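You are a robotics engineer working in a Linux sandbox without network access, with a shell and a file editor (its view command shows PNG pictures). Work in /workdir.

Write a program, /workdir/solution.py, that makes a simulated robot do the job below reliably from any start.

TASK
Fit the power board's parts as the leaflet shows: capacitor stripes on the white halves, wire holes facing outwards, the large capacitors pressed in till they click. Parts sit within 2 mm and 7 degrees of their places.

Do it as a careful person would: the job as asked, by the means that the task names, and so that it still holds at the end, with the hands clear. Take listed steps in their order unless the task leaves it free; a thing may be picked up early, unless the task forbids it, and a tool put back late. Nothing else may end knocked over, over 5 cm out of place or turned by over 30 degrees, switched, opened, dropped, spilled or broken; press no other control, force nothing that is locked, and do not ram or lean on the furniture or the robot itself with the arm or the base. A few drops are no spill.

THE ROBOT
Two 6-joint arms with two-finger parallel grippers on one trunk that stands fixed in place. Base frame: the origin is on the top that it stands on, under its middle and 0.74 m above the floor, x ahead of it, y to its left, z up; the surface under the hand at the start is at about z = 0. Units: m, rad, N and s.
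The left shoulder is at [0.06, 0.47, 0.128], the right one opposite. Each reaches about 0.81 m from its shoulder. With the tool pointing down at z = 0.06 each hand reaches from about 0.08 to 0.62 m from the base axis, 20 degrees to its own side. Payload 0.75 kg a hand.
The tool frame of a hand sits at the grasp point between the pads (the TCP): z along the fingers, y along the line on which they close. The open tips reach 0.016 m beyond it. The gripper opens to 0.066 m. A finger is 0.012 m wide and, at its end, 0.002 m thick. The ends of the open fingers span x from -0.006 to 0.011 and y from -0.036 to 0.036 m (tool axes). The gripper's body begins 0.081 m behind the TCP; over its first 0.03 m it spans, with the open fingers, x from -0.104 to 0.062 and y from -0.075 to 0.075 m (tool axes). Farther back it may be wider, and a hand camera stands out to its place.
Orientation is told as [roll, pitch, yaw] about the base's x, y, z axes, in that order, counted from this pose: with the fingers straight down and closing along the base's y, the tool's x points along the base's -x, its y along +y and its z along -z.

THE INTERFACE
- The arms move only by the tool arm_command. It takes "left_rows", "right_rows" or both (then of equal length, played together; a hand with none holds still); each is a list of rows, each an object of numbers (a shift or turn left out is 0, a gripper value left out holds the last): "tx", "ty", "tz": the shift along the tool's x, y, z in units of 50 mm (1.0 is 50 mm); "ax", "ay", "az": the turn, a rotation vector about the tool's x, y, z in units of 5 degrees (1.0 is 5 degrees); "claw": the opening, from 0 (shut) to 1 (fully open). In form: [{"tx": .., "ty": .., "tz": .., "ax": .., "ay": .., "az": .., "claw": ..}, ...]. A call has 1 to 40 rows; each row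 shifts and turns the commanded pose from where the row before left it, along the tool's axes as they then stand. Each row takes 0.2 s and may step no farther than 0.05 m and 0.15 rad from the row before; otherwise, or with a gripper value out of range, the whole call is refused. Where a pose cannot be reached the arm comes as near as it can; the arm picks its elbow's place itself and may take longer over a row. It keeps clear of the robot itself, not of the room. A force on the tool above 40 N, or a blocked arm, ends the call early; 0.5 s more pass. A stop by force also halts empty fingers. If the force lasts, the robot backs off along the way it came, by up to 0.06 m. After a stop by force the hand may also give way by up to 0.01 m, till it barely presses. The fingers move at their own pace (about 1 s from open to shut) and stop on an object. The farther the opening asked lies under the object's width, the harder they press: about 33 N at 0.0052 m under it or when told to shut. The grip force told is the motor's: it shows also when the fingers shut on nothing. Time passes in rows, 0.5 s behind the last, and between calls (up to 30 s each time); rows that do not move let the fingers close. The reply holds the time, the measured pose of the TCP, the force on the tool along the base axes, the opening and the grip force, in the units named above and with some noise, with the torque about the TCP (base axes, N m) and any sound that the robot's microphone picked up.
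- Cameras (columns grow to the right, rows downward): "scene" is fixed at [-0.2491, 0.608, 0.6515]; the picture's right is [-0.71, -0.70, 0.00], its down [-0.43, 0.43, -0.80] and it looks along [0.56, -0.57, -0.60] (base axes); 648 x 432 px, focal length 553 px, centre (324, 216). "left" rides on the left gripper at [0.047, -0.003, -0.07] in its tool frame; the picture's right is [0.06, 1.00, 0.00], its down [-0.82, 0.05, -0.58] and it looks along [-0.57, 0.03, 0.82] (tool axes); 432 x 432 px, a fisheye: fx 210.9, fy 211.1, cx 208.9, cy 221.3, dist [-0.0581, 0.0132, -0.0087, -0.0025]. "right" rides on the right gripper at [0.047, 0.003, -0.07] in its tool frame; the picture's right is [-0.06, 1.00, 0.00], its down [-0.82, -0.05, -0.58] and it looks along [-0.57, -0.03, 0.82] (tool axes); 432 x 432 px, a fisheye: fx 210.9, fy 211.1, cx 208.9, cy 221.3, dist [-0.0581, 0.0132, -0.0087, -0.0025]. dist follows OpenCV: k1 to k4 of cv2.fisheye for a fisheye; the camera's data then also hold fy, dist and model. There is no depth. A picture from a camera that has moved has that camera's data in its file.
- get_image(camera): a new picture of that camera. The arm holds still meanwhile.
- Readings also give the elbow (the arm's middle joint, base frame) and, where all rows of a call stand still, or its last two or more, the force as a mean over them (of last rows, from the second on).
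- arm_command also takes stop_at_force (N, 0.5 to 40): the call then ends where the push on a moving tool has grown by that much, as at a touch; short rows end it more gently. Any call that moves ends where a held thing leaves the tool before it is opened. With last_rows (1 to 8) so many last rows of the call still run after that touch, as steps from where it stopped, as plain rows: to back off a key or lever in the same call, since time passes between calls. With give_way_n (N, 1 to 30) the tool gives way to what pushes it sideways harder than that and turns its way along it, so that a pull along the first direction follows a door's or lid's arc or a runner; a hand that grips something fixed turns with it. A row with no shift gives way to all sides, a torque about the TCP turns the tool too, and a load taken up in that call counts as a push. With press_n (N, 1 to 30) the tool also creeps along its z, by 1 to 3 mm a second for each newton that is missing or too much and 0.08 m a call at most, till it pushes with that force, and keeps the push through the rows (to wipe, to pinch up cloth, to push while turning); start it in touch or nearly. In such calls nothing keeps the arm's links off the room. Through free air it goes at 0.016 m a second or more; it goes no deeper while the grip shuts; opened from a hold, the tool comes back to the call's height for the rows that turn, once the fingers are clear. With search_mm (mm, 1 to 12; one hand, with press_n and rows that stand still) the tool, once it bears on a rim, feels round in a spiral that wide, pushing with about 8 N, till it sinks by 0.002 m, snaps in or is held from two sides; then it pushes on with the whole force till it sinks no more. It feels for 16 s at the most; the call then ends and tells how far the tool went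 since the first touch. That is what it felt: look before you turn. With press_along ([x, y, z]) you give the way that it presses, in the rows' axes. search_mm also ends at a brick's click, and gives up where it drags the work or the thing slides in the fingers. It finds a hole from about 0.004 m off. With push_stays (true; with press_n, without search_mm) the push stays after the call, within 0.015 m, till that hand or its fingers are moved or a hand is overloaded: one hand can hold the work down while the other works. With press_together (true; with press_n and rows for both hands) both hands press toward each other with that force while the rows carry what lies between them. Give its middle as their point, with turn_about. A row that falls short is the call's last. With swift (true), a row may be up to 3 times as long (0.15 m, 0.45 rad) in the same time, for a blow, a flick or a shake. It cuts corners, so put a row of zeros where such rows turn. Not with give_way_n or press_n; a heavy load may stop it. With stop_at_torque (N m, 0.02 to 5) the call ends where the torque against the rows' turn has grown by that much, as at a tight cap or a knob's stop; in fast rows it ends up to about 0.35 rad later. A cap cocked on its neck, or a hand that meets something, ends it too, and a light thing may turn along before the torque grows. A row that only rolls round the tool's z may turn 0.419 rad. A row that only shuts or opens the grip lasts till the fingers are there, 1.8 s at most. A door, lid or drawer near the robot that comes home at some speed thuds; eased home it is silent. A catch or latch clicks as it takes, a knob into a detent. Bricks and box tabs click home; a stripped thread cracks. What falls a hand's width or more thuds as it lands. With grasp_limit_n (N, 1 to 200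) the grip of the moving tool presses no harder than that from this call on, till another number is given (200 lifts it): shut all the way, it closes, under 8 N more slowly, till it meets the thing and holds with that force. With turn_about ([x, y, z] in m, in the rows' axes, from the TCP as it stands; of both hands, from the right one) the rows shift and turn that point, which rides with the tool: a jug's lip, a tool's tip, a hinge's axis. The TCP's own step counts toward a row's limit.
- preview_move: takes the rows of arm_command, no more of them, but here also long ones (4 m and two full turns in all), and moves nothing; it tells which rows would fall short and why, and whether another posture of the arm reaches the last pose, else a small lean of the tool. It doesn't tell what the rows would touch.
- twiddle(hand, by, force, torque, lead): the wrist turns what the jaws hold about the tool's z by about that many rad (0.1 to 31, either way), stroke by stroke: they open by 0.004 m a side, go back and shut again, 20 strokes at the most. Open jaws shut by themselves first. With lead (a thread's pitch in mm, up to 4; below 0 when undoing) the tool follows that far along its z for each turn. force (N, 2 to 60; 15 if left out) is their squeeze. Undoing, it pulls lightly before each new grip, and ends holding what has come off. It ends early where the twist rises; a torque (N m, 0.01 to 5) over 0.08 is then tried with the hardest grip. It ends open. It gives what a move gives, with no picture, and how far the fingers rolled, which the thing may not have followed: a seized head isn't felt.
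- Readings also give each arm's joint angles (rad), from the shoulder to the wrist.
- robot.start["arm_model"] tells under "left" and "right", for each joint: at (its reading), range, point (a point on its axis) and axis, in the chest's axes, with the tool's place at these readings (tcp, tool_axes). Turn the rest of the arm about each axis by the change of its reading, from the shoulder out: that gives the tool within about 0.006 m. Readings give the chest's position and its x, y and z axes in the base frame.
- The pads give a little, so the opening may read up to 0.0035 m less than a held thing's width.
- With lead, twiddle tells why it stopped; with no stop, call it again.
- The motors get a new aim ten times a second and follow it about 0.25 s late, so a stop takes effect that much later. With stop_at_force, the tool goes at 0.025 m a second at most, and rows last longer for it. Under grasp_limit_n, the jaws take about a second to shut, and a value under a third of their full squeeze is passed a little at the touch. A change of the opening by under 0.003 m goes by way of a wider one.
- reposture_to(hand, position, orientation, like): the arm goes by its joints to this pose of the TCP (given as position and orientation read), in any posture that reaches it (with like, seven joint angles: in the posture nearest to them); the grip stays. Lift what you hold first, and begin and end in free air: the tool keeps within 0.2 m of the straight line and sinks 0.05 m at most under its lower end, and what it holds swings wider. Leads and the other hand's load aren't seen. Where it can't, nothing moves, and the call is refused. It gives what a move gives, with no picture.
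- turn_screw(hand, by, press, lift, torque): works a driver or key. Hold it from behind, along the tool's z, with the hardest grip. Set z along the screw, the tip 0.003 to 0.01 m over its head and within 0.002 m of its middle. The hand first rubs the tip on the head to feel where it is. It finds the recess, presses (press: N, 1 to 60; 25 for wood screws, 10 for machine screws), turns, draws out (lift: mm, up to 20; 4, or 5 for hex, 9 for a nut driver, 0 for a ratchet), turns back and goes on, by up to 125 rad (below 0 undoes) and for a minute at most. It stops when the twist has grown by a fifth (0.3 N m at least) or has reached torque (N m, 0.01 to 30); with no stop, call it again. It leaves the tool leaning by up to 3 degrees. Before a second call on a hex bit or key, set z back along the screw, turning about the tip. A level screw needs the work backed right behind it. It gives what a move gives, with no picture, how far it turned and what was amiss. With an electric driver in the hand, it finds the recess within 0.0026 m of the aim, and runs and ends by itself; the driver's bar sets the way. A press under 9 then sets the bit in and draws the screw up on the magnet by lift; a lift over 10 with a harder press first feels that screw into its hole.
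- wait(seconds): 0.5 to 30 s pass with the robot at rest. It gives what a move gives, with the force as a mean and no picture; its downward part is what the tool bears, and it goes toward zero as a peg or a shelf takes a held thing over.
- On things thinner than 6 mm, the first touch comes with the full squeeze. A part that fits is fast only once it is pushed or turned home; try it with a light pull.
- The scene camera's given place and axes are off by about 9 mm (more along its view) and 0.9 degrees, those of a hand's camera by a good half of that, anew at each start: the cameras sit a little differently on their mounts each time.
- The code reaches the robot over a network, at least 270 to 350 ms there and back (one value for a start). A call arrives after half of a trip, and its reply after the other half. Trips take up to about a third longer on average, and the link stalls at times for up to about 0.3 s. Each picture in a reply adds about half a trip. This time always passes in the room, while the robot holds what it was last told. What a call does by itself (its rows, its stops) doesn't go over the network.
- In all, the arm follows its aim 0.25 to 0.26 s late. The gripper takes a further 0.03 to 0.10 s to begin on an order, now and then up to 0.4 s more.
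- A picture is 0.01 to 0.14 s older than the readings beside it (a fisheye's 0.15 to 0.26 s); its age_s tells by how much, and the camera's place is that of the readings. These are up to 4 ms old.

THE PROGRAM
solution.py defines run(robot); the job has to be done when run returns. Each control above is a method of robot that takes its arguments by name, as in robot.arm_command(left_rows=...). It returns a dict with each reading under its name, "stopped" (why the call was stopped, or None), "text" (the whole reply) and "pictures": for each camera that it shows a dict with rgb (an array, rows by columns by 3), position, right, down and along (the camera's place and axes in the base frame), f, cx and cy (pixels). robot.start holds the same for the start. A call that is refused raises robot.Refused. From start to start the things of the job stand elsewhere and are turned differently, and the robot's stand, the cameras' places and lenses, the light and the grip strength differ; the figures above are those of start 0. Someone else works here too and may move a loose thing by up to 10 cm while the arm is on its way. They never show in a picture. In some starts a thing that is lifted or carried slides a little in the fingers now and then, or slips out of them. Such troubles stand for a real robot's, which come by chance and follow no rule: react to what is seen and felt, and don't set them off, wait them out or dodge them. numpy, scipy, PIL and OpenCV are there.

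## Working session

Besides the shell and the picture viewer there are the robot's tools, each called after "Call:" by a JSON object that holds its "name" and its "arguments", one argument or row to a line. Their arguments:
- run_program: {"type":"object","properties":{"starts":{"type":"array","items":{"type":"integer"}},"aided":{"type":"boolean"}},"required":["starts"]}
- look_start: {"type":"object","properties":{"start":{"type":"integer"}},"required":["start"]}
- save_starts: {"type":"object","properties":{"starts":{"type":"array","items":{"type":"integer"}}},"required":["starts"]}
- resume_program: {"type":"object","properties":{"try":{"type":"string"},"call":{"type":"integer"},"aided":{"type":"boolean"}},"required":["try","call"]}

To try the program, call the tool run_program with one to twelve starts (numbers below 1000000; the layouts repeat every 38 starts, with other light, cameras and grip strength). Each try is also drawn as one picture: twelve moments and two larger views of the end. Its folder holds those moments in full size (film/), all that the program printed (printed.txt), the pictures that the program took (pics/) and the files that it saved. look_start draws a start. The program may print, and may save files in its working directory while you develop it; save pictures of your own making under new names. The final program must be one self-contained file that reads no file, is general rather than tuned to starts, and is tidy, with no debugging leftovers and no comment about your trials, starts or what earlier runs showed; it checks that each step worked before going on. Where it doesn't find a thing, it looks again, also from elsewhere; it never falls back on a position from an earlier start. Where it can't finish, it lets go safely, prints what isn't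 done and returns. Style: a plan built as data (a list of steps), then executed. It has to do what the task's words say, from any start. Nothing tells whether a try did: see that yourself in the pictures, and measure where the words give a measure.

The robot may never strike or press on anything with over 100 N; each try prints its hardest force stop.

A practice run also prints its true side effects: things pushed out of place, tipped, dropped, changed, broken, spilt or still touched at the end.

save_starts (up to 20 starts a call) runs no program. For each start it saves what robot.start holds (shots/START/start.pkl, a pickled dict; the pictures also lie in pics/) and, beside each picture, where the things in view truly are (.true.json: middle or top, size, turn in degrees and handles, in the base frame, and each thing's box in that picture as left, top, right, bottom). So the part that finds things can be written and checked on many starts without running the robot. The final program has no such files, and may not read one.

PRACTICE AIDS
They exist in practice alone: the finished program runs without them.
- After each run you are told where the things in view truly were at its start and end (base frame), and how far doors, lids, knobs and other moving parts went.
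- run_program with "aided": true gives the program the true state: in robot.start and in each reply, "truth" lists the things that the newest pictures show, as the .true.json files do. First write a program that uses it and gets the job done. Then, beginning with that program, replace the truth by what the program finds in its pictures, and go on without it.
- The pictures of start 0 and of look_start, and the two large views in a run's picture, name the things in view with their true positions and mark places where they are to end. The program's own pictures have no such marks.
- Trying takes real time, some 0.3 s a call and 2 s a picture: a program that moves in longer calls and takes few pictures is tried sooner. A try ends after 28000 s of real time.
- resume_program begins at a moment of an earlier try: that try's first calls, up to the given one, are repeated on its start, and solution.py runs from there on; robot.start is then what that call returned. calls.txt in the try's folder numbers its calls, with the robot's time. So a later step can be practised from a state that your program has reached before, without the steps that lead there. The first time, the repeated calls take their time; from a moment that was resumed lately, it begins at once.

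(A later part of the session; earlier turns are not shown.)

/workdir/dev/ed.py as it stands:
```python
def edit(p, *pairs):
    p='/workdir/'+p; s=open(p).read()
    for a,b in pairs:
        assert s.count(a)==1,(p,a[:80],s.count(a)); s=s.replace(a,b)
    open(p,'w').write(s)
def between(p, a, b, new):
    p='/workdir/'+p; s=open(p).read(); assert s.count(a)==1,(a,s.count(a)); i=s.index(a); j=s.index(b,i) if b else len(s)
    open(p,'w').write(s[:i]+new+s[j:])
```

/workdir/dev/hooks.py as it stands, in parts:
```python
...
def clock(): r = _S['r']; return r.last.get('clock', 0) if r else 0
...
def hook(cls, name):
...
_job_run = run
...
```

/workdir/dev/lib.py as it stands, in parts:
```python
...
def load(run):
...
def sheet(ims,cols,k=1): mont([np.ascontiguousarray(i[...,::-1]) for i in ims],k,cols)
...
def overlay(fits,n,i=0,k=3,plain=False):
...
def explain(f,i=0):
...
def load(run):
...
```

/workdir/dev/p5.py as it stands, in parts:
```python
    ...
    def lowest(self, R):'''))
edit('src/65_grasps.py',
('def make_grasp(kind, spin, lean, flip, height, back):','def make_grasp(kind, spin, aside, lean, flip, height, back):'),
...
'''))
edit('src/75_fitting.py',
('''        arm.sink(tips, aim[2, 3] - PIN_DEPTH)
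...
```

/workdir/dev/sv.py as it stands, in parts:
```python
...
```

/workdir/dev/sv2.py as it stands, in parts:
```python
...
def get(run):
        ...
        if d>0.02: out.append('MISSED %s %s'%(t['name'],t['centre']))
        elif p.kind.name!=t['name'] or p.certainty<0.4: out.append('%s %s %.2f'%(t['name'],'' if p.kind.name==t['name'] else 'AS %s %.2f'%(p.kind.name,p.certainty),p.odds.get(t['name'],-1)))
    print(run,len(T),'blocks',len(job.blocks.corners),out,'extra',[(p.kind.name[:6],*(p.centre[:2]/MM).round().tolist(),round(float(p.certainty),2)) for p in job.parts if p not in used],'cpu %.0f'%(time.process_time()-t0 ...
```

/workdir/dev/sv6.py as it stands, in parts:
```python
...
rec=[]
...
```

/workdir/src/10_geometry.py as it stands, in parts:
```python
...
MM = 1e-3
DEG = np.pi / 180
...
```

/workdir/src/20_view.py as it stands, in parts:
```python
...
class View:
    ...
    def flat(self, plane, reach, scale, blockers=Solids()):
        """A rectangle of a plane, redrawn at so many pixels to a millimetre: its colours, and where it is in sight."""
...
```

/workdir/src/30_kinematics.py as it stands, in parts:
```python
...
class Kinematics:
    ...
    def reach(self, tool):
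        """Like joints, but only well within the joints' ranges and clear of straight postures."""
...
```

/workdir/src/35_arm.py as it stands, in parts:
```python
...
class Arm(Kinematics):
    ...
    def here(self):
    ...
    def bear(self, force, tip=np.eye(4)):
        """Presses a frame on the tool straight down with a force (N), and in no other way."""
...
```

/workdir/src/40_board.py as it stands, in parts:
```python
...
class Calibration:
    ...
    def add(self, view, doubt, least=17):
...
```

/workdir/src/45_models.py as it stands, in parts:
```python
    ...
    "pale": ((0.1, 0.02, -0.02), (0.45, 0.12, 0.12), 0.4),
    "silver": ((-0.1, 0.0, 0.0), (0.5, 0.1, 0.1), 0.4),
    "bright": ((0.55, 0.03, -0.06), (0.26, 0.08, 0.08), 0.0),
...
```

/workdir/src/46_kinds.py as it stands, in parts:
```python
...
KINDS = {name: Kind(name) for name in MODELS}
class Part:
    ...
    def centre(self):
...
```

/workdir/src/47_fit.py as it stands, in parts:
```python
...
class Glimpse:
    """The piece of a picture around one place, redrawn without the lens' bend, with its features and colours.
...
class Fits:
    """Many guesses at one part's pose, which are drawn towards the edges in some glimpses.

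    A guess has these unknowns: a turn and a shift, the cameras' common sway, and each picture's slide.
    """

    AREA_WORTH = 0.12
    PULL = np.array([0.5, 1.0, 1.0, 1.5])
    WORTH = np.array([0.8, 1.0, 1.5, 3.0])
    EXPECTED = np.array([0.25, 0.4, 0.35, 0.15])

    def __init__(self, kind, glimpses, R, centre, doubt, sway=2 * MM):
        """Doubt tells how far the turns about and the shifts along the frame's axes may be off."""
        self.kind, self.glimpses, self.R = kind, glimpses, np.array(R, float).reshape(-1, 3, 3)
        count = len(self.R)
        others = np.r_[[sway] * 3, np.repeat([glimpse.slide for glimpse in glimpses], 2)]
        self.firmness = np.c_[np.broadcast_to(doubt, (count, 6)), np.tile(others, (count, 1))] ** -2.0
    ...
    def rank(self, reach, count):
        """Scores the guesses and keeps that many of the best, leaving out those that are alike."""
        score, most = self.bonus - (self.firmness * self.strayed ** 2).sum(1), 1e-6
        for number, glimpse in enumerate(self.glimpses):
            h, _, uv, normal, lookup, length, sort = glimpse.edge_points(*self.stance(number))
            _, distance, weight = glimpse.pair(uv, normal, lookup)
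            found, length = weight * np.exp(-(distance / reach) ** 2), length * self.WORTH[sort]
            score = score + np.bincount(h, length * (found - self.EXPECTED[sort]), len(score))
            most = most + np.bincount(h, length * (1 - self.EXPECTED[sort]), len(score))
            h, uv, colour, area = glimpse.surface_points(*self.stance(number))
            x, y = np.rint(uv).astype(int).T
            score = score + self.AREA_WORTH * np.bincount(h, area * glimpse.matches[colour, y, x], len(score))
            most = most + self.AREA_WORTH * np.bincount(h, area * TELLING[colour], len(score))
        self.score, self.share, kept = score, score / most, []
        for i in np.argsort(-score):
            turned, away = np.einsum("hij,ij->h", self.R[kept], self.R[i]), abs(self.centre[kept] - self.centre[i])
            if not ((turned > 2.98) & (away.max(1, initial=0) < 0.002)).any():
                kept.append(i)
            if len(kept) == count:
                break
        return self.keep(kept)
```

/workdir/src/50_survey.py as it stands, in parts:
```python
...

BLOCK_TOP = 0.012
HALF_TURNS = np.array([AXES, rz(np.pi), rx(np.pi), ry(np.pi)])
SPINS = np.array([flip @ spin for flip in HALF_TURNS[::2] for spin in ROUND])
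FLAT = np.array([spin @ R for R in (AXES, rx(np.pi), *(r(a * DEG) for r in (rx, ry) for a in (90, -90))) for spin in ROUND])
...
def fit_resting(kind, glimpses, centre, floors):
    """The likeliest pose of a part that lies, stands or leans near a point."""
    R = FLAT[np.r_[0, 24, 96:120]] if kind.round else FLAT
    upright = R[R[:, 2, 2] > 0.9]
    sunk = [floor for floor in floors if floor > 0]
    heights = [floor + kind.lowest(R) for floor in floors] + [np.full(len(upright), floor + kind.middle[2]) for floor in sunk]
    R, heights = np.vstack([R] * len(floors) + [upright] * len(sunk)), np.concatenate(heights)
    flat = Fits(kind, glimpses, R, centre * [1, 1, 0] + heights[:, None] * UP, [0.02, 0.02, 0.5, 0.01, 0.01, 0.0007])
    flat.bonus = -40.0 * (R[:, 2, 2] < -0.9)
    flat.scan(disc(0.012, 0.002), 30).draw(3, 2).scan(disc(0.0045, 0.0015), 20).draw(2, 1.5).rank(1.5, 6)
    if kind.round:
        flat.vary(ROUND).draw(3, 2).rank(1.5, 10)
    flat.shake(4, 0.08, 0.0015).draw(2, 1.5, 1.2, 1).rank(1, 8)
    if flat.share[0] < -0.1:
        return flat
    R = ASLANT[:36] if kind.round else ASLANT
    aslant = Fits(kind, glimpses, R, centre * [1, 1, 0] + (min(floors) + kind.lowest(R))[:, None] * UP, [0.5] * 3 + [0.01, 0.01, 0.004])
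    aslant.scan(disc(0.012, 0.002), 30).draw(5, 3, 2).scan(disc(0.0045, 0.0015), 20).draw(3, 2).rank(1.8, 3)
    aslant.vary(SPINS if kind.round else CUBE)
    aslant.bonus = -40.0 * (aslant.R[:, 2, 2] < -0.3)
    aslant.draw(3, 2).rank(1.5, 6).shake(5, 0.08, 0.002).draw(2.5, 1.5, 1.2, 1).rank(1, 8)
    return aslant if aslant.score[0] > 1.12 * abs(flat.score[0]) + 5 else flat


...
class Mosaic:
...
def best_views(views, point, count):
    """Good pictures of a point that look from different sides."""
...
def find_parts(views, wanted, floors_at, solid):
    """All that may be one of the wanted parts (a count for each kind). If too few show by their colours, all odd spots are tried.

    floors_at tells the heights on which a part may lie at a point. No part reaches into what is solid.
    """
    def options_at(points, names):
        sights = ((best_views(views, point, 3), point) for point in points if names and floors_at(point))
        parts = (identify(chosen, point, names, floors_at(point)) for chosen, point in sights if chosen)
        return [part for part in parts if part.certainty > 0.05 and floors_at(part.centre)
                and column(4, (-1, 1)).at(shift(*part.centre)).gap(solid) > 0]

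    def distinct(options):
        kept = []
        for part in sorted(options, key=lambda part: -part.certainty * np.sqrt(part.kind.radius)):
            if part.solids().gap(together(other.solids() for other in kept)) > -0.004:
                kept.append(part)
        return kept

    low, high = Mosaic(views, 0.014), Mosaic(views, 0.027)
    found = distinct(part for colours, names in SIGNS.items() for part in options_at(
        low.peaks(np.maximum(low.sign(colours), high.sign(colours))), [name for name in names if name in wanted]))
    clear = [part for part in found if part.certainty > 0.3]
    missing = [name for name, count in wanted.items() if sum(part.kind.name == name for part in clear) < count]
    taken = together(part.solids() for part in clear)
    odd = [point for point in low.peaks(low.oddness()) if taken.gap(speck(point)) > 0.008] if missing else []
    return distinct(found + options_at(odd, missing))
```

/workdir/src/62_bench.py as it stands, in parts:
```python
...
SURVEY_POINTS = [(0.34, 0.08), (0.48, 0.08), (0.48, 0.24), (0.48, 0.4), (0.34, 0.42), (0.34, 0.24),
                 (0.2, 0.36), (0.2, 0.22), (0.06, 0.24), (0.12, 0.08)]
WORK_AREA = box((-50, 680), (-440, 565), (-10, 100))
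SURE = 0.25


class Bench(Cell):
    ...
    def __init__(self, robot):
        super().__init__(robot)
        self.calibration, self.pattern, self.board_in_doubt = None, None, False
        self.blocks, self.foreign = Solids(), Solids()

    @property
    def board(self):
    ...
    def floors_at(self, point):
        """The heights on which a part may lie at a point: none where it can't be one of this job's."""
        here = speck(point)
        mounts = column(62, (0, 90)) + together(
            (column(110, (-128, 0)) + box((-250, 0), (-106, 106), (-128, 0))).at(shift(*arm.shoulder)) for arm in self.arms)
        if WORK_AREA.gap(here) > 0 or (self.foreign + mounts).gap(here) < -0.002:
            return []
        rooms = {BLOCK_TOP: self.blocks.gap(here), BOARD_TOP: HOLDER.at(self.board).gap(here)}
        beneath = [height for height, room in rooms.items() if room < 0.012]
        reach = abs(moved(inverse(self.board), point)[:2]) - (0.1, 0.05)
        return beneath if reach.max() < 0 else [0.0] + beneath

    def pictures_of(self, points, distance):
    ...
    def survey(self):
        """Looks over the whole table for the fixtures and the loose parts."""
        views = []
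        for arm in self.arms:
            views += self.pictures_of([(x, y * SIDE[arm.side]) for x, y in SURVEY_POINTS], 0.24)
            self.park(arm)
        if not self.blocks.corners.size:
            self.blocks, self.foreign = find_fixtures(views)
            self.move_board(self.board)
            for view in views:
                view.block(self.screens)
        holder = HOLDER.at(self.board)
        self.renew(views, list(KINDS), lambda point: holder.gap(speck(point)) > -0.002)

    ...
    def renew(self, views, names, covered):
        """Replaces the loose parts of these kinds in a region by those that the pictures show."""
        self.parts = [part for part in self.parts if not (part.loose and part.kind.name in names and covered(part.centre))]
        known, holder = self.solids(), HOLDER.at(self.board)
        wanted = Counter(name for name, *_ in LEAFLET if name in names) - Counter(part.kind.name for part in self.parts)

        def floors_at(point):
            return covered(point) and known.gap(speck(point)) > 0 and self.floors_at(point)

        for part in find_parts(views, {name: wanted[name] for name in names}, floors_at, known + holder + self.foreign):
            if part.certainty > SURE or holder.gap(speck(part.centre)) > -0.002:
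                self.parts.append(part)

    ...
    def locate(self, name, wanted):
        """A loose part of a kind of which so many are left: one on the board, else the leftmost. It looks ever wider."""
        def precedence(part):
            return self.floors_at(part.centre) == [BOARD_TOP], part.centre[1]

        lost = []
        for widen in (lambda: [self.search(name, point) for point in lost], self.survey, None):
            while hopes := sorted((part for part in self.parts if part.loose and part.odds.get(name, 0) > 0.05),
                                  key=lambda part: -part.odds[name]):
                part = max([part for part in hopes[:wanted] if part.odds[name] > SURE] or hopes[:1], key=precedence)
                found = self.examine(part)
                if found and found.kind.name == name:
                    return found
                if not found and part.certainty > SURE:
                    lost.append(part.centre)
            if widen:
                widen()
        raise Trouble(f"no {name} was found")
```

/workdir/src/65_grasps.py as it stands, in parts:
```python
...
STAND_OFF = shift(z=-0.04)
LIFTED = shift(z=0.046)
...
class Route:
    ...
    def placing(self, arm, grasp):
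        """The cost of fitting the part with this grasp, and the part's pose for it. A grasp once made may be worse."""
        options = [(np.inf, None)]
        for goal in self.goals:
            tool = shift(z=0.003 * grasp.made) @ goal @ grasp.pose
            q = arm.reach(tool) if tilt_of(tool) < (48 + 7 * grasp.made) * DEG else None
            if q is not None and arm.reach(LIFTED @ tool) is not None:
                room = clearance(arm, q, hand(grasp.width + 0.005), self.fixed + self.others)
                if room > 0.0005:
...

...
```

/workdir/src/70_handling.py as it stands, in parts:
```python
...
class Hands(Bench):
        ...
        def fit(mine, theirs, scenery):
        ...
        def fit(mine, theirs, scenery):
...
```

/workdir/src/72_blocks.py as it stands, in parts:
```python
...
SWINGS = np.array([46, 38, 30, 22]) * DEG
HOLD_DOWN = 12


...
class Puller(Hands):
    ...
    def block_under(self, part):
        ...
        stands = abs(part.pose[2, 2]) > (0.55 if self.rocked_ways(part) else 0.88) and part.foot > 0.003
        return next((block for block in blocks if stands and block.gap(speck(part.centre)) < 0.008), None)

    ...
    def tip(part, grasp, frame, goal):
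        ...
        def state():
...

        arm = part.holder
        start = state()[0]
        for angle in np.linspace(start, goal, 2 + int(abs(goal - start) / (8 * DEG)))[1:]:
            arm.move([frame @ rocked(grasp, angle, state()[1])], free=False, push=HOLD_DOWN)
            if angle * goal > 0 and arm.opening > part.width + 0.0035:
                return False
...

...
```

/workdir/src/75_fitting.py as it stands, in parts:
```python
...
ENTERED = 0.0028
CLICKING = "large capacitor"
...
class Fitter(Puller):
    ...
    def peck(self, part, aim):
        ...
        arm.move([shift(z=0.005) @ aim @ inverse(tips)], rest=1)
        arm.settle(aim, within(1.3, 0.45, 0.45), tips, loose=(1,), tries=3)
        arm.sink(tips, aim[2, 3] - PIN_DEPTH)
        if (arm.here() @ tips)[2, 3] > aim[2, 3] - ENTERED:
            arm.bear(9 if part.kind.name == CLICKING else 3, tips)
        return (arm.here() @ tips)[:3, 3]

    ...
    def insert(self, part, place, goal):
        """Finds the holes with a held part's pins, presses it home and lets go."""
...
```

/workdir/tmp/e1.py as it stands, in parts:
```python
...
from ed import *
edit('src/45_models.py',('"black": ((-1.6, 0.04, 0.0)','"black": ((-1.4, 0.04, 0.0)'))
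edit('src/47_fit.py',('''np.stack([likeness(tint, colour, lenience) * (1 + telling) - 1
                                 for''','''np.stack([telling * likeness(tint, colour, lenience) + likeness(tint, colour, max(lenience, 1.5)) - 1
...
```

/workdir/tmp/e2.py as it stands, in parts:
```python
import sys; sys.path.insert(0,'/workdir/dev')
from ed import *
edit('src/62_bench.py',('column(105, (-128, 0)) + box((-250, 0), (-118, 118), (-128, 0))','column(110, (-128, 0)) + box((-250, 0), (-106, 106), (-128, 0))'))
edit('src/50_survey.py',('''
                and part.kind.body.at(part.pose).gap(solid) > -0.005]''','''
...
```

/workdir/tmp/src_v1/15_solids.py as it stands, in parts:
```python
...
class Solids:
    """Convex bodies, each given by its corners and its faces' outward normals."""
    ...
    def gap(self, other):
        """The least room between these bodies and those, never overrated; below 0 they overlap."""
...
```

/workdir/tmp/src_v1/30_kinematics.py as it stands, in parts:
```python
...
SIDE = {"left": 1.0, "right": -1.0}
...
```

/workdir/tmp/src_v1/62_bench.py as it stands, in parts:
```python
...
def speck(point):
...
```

```bash
cd /workdir; cat > tmp/e3.py <<'EOF'
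import sys; sys.path.insert(0,'/workdir/dev')
from ed import *
edit('src/72_blocks.py',('HOLD_DOWN = 12\n','''

def hold_down(angle):
    """The push (N) that keeps a block down while a part in it is tipped. The arm adds to it as the angle grows."""
    return np.interp(abs(angle), (15 * DEG, 40 * DEG), (22, 11))
'''),('block.gap(speck(part.centre)) < 0.008','block.gap(speck(part.centre)) < 0.02'),
('push=HOLD_DOWN','push=hold_down(angle)'),('> 0.6:','> 0.45:'),
('''        start = state()[0]
''','''        start = state()[0]
        arm.bear(hold_down(start))
'''))
edit('src/62_bench.py',('room < 0.012]','room < (0.018 if height == BLOCK_TOP else 0.012)]'))
edit('src/75_fitting.py',('loose=(1,), tries=3)','loose=(1,), tries=6)'),
('''        if (arm.here() @ tips)[2, 3] > aim[2, 3] - ENTERED:
            arm.bear(9 if part.kind.name == CLICKING else 3, tips)
''','''        for force, least in zip((9, 14) if part.kind.name == CLICKING else (3, 7), (-np.inf, 0.0012)):
            if least < aim[2, 3] - (arm.here() @ tips)[2, 3] < ENTERED:
                arm.bear(force, tips)
'''))
edit('src/65_grasps.py',('arm.reach(LIFTED @ tool) is not None:','all(arm.reach(M) is not None for M in (LIFTED @ tool, tool @ STAND_OFF)):'))
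EOF
python tmp/e3.py; sleep 200; cat > dev/sv7.py <<'EOF'
from lib import *
rec=[];out={}
for i in (0,1):
    r,o=pickle.load(open(f'/workdir/tmp/cand{i}.pkl','rb')); rec+=[x for x in r if x['run'] in o]; out.update(o)
print(len(out),'runs, cpu',[round(o[2]) for o in out.values()])
for x in rec:
    T=out[x['run']][0]; d=[np.linalg.norm((np.array(t['centre'])-x['centre'])[:2]) for t in T]; t=T[int(np.argmin(d))]
    x['true']=min(d)<0.016 and t['name']==x['kind']; x['near']=min(d)<0.025; x['t']=t
    h=[h for h in x['hist'] if h[0]==x['kind']]; x['flat']=h[0][2]; x['share']=x['odds'][x['kind']]; x['score']=min(h,key=lambda h:abs(h[2]-x['share']))[1]; x['kept']=x['part'] in out[x['run']][1]
for run,(T,ids,_) in out.items():
    for t in T:
        c=[x for x in rec if x['run']==run and x['true'] and x['t'] is t and x['kept']]
        if not c: print('MISS',run,t['name'],t['centre'],t['tilt'])
tr=[x for x in rec if x['true'] and x['kept']]; fa=[x for x in rec if not x['near'] and x['kept']]
f=lambda x:'%s %s %s sh%.2f fl%.2f sc%.0f w%s t%.0f'%(x['run'][-7:],x['kind'][:7],(x['centre']/MM).round(),x['share'],x['flat'],x['score'],np.round(x['worth']).astype(int),x['tilt'])
print('weak true'); [print(f(x)) for x in sorted(tr,key=lambda x:x['share'])[:10]]
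print('low flat true'); [print(f(x)) for x in sorted(tr,key=lambda x:x['flat'])[:5]]
print('low score true'); [print(f(x)) for x in sorted(tr,key=lambda x:x['score'])[:8]]
print('strong false',len(fa)); [print(f(x)) for x in sorted(fa,key=lambda x:-x['share'])[:25]]
EOF
python dev/sv7.py
```

```text
6 runs, cpu [102, 89, 83, 97, 88, 75]
weak true
_start2 small c [216. 247.  24.] sh0.08 fl0.08 sc43 w[20 13  8] t0
_start6 small c [284. 220.  25.] sh0.18 fl0.18 sc98 w[15 12  9] t1
_start5 small c [243. 321.  30.] sh0.26 fl0.26 sc137 w[20 12  8] t0
_start6 power r [430.  40.  18.] sh0.34 fl0.34 sc146 w[18  9  7] t0
_start6 large c [391. 216.  33.] sh0.34 fl0.34 sc302 w[19 13  8] t1
start19 screw t [265. 328.   6.] sh0.38 fl0.38 sc194 w[19 10 11] t90
_start2 screw t [453.  99.   6.] sh0.38 fl0.38 sc171 w[20  2  1] t90
start19 heat si [ 140. -139.    6.] sh0.40 fl0.40 sc387 w[20  9  1] t90
start19 large c [239. 266.  33.] sh0.41 fl0.41 sc373 w[18 16 10] t1
_start2 screw t [259. 116.   6.] sh0.42 fl0.42 sc206 w[18  9  8] t90
low flat true
_start2 small c [216. 247.  24.] sh0.08 fl0.08 sc43 w[20 13  8] t0
_start6 small c [284. 220.  25.] sh0.18 fl0.18 sc98 w[15 12  9] t1
_start5 small c [243. 321.  30.] sh0.26 fl0.26 sc137 w[20 12  8] t0
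start19 transfo [207. 156.  22.] sh0.51 fl0.33 sc870 w[13 13 11] t12
_start6 power r [430.  40.  18.] sh0.34 fl0.34 sc146 w[18  9  7] t0
low score true
_start2 small c [216. 247.  24.] sh0.08 fl0.08 sc43 w[20 13  8] t0
_start6 small c [284. 220.  25.] sh0.18 fl0.18 sc98 w[15 12  9] t1
_start5 small c [243. 321.  30.] sh0.26 fl0.26 sc137 w[20 12  8] t0
_start6 power r [430.  40.  18.] sh0.34 fl0.34 sc146 w[18  9  7] t0
_start2 power r [211. 341.  25.] sh0.45 fl0.45 sc151 w[20  4  4] t0
start15 large c [569. 268.  12.] sh0.59 fl0.59 sc160 w[10] t90
_start2 buzzer [408. 110.  13.] sh0.61 fl0.61 sc164 w[19 12  2] t1
_start2 screw t [453.  99.   6.] sh0.38 fl0.38 sc171 w[20  2  1] t90
strong false 24
_start6 heat si [172. 483.  19.] sh0.45 fl0.14 sc82 w[2] t81
_start2 heat si [171. 487.  18.] sh0.39 fl0.20 sc72 w[1] t90
start19 heat si [170. 468.  19.] sh0.30 fl0.11 sc124 w[2 1] t79
_start4 power r [174. 560.  14.] sh0.28 fl0.07 sc29 w[4] t85
_start4 power r [289. 560.  20.] sh0.27 fl-0.02 sc32 w[6] t107
_start2 large c [ 546. -223.   12.] sh0.21 fl0.21 sc40 w[12] t90
start15 heat si [166. 468.  23.] sh0.20 fl0.12 sc100 w[3 1] t71
_start5 large c [ 416. -276.   12.] sh0.18 fl0.18 sc128 w[15 14  3] t90
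_start4 power r [ 236. -220.    8.] sh0.18 fl0.03 sc62 w[19  9  6] t97
_start6 power r [ 511. -408.    6.] sh0.17 fl0.17 sc83 w[18 12  3] t91
_start4 heat si [ 287. -274.   13.] sh0.17 fl0.11 sc184 w[14 12 13] t80
_start5 power r [ 248. -252.   14.] sh0.16 fl0.16 sc65 w[19 11 13] t90
_start6 large c [ 233. -327.   12.] sh0.16 fl0.16 sc120 w[20  7  7] t90
start15 heat si [380. 151.   8.] sh0.16 fl-0.06 sc116 w[17 11 14] t98
_start4 power r [219. 268.  15.] sh0.15 fl0.15 sc47 w[20 14  9] t90
_start6 heat si [ 399. -317.   25.] sh0.15 fl0.04 sc152 w[16 16 11] t83
start19 large c [ 254. -202.   35.] sh0.13 fl0.13 sc118 w[17 11  8] t90
start19 power r [ 139. -282.   14.] sh0.12 fl0.07 sc42 w[14 13 11] t86
_start2 large c [ 238. -256.   12.] sh0.10 fl0.10 sc78 w[19 10 10] t90
start15 small c [ 217. -197.    7.] sh0.09 fl0.09 sc43 w[19  8  8] t90
_start2 power r [ 209. -201.   18.] sh0.08 fl-0.01 sc28 w[16  7  6] t83
_start5 power r [212. 270.  11.] sh0.07 fl-0.02 sc23 w[17 17  8] t99
_start5 large c [385. 145.  12.] sh0.07 fl0.07 sc57 w[17 11 14] t90
_start2 heat si [ 394. -286.   15.] sh0.05 fl-0.08 sc39 w[17 16  3] t101
```

```bash
pkill -f sv6.py; cd /workdir/dev; cat > sv8.py <<'EOF'
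from sv2 import *
ims=[]
for run,p,name in (('024_start2',(0.216,0.247,0.024),'small capacitor'),('024_start6',(0.284,0.220,0.024),'small capacitor'),('024_start5',(0.243,0.321,0.024),'small capacitor')):
    L,job,views=get(run); p=np.array(p); ch=best_views(views,p,3)
    G=[Glimpse(v,p,0.03,MM) for v in ch]; f=fit_resting(KINDS[name],G,p,[BLOCK_TOP]); explain(f); print(f.share[0],f.centre[0])
    ims+=[fit(overlay(f,n,k=5,plain=pl),200) for n in range(3) for pl in (True,False)]
sheet(ims,6)
EOF
python sv8.py
```

```text
32 prior -1 | F 26/60 C 29/67 M 12/49 P 0/0 col 7/239 | F 21/78 C 31/78 M 17/44 P 0/0 col 71/365 | F 18/67 C 33/75 M 21/60 P 0/0 col 99/303 [-0.3 -0.1  0.4 -0.3  0.1  0.4]
0.06147017318946106 [0.216 0.247 0.024]
100 prior -1 | F 17/79 C 35/75 M 26/52 P 0/0 col 96/306 | F 14/78 C 46/77 M 25/42 P 0/0 col 189/366 | F 22/70 C 27/77 M 24/51 P 0/0 col 146/348 [-0.2 -0.2 -0.1  0.1  0.2  0. ]
0.18550964109461107 [0.284 0.22  0.025]
143 prior -1 | F 32/61 C 44/69 M 15/50 P 0/0 col 7/250 | F 11/78 C 38/76 M 31/42 P 0/0 col 235/349 | F 20/67 C 49/76 M 31/49 P 0/0 col 186/327 [-0.6 -0.2  0.3  0.2  0.4  0.3]
0.2824269091771863 [0.243 0.322 0.025]
```

View /workdir/tmp/m.png

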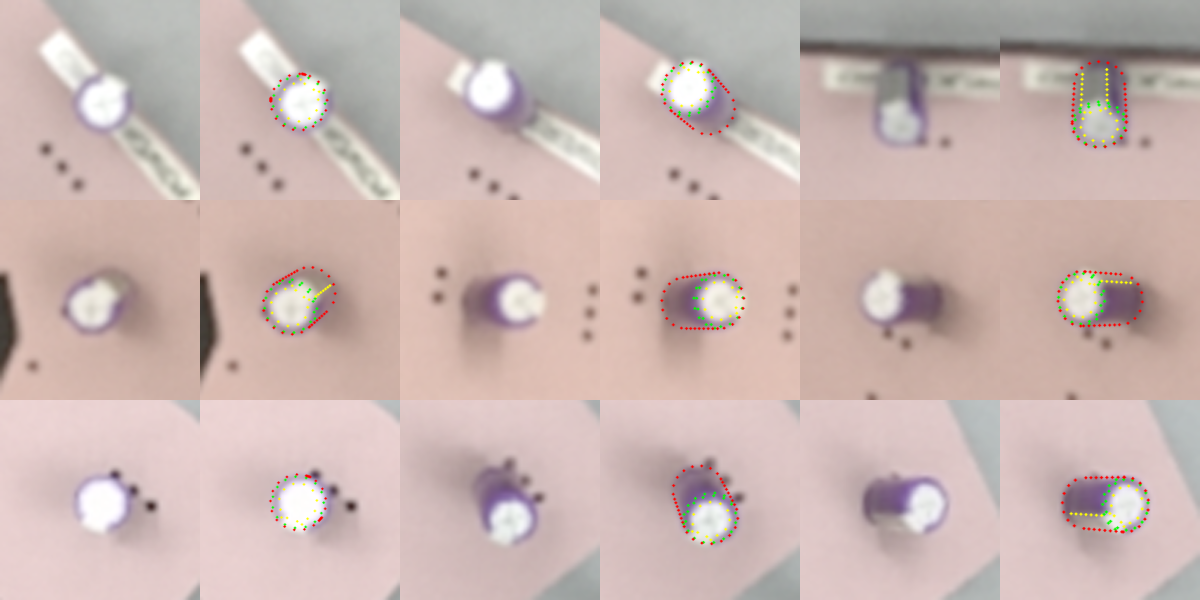

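```bash
cd /workdir; cat > tmp/e4.py <<'EOF'
import sys; sys.path.insert(0,'/workdir/dev')
from ed import *
edit('src/45_models.py',('"silver": ((-0.1, 0.0, 0.0), (0.5, 0.1, 0.1), 0.4)','"silver": ((0.05, 0.0, 0.0), (0.6, 0.1, 0.1), 0.4)'))
edit('src/47_fit.py',('(self.firmness * self.strayed ** 2).sum(1), 1e-6','(self.firmness * self.strayed ** 2).sum(1), self.SCANT'),
('    AREA_WORTH = 0.12\n','    AREA_WORTH = 0.12\n    SCANT = 100.0\n'))
edit('src/50_survey.py',('if flat.share[0] < -0.1:','if flat.share[0] < -0.03:'),('part.certainty > 0.05 and floors_at','part.certainty > FAINT and floors_at'),
('BLOCK_TOP = 0.012\n','BLOCK_TOP = 0.012\nFAINT, SURE = 0.03, 0.22\n'),('part.certainty > 0.3]','part.certainty > SURE]'),
('''    return distinct(found + options_at(odd, missing))
''','''    found = distinct(found + options_at(odd, missing))
    least = {name: 0.55 * sorted([0.0] * 9 + [part.odds.get(name, 0) for part in found])[-max(count, 1)]
             for name, count in wanted.items()}
    return [part for part in found if any(odds > least[name] for name, odds in part.odds.items())]
'''))
edit('src/62_bench.py',('SURE = 0.25\n',''),('part.odds.get(name, 0) > 0.05','part.odds.get(name, 0) > FAINT'),
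('Counter(part.kind.name for part in self.parts)','Counter(\n            part.kind.name for part in self.parts if part.certainty > SURE)'),
('''        self.blocks, self.foreign = Solids(), Solids()
''','''        self.blocks, self.foreign = Solids(), Solids()
        self.survey_shifts = itertools.cycle([(0, 0), (0.06, -0.06), (-0.05, 0.06)])
'''),
('''        """Looks over the whole table for the fixtures and the loose parts."""
        views = []
''','''        """Looks over the whole table for the fixtures and the loose parts, from other places each time."""
        views, points = [], np.add(SURVEY_POINTS, next(self.survey_shifts))
'''),('self.pictures_of([(x, y * SIDE[arm.side]) for x, y in SURVEY_POINTS], 0.24)','self.pictures_of(points * (1, SIDE[arm.side]), 0.24)'))
EOF
python tmp/e4.py; cd dev; cat > j3.py <<'EOF'

def main(r): _job_run(r)
EOF
sed -i "s/p.certainty<0.4/p.certainty<0.25/" sv2.py; (timeout 280 python sv2.py 024_start27 024_start2 > ../tmp/a0.txt 2>&1 & timeout 280 python sv2.py 016_start21 016_start36 > ../tmp/a1.txt 2>&1; wait); cat ../tmp/a0.txt ../tmp/a1.txt; cat mk.sh; cat rec.py
```

```text
024_start27 14 blocks 2 [] extra [('power ', 456.0, -407.0, 0.24)] cpu 81
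024_start2 14 blocks 2 ['small capacitor  0.08'] extra [('heat s', 171.0, 487.0, 0.25), ('small ', 219.0, 268.0, 0.07)] cpu 102
016_start21 14 blocks 2 ['power relay  0.24'] extra [] cpu 58
016_start36 14 blocks 2 [] extra [('heat s', 202.0, -332.0, 0.31)] cpu 75
#!/bin/bash
cd /workdir/dev; cat ../src/*.py rec.py hooks.py "$@" > ../solution.py; python -c "import ast;ast.parse(open('/workdir/solution.py').read())"; date

import pickle as _pickle
class Recorder:
    def __init__(s, robot): s._r = robot; s.start = robot.start; s.Refused = robot.Refused; s.log = []; s.last = robot.start; s.tag = None; s.extra = {}
    def __getattr__(s, name):
        def call(**k):
            rep = getattr(s._r, name)(**k); s.last = {**s.last, **rep}; kept = dict(rep)
            if name == 'get_image':
                kept['pictures'] = {c: {**p, 'rgb': None} for c, p in rep['pictures'].items()}
            s.log.append(dict(kind='pic' if name == 'get_image' else name, args=k, rep=kept, cam=k.get('camera'), tag=s.tag)); return rep
        return call
    def dump(s): _pickle.dump(dict(start=s.start, log=s.log, extra=s.extra), open('log.pkl', 'wb'))
np.set_printoptions(legacy="1.25",precision=3, suppress=True, linewidth=200)
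```

```bash
cd /workdir/dev; cat > j3.py <<'EOF'

class _Late(Exception): pass
@hook(Job, 'advance')
def _(old, self, place):
    if clock() > 2900: raise _Late()
    return old(self, place)
def main(r):
    try: _job_run(r)
    except _Late: print('LATE')
EOF
bash mk.sh j3.py
```

```text
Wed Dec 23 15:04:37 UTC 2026
```

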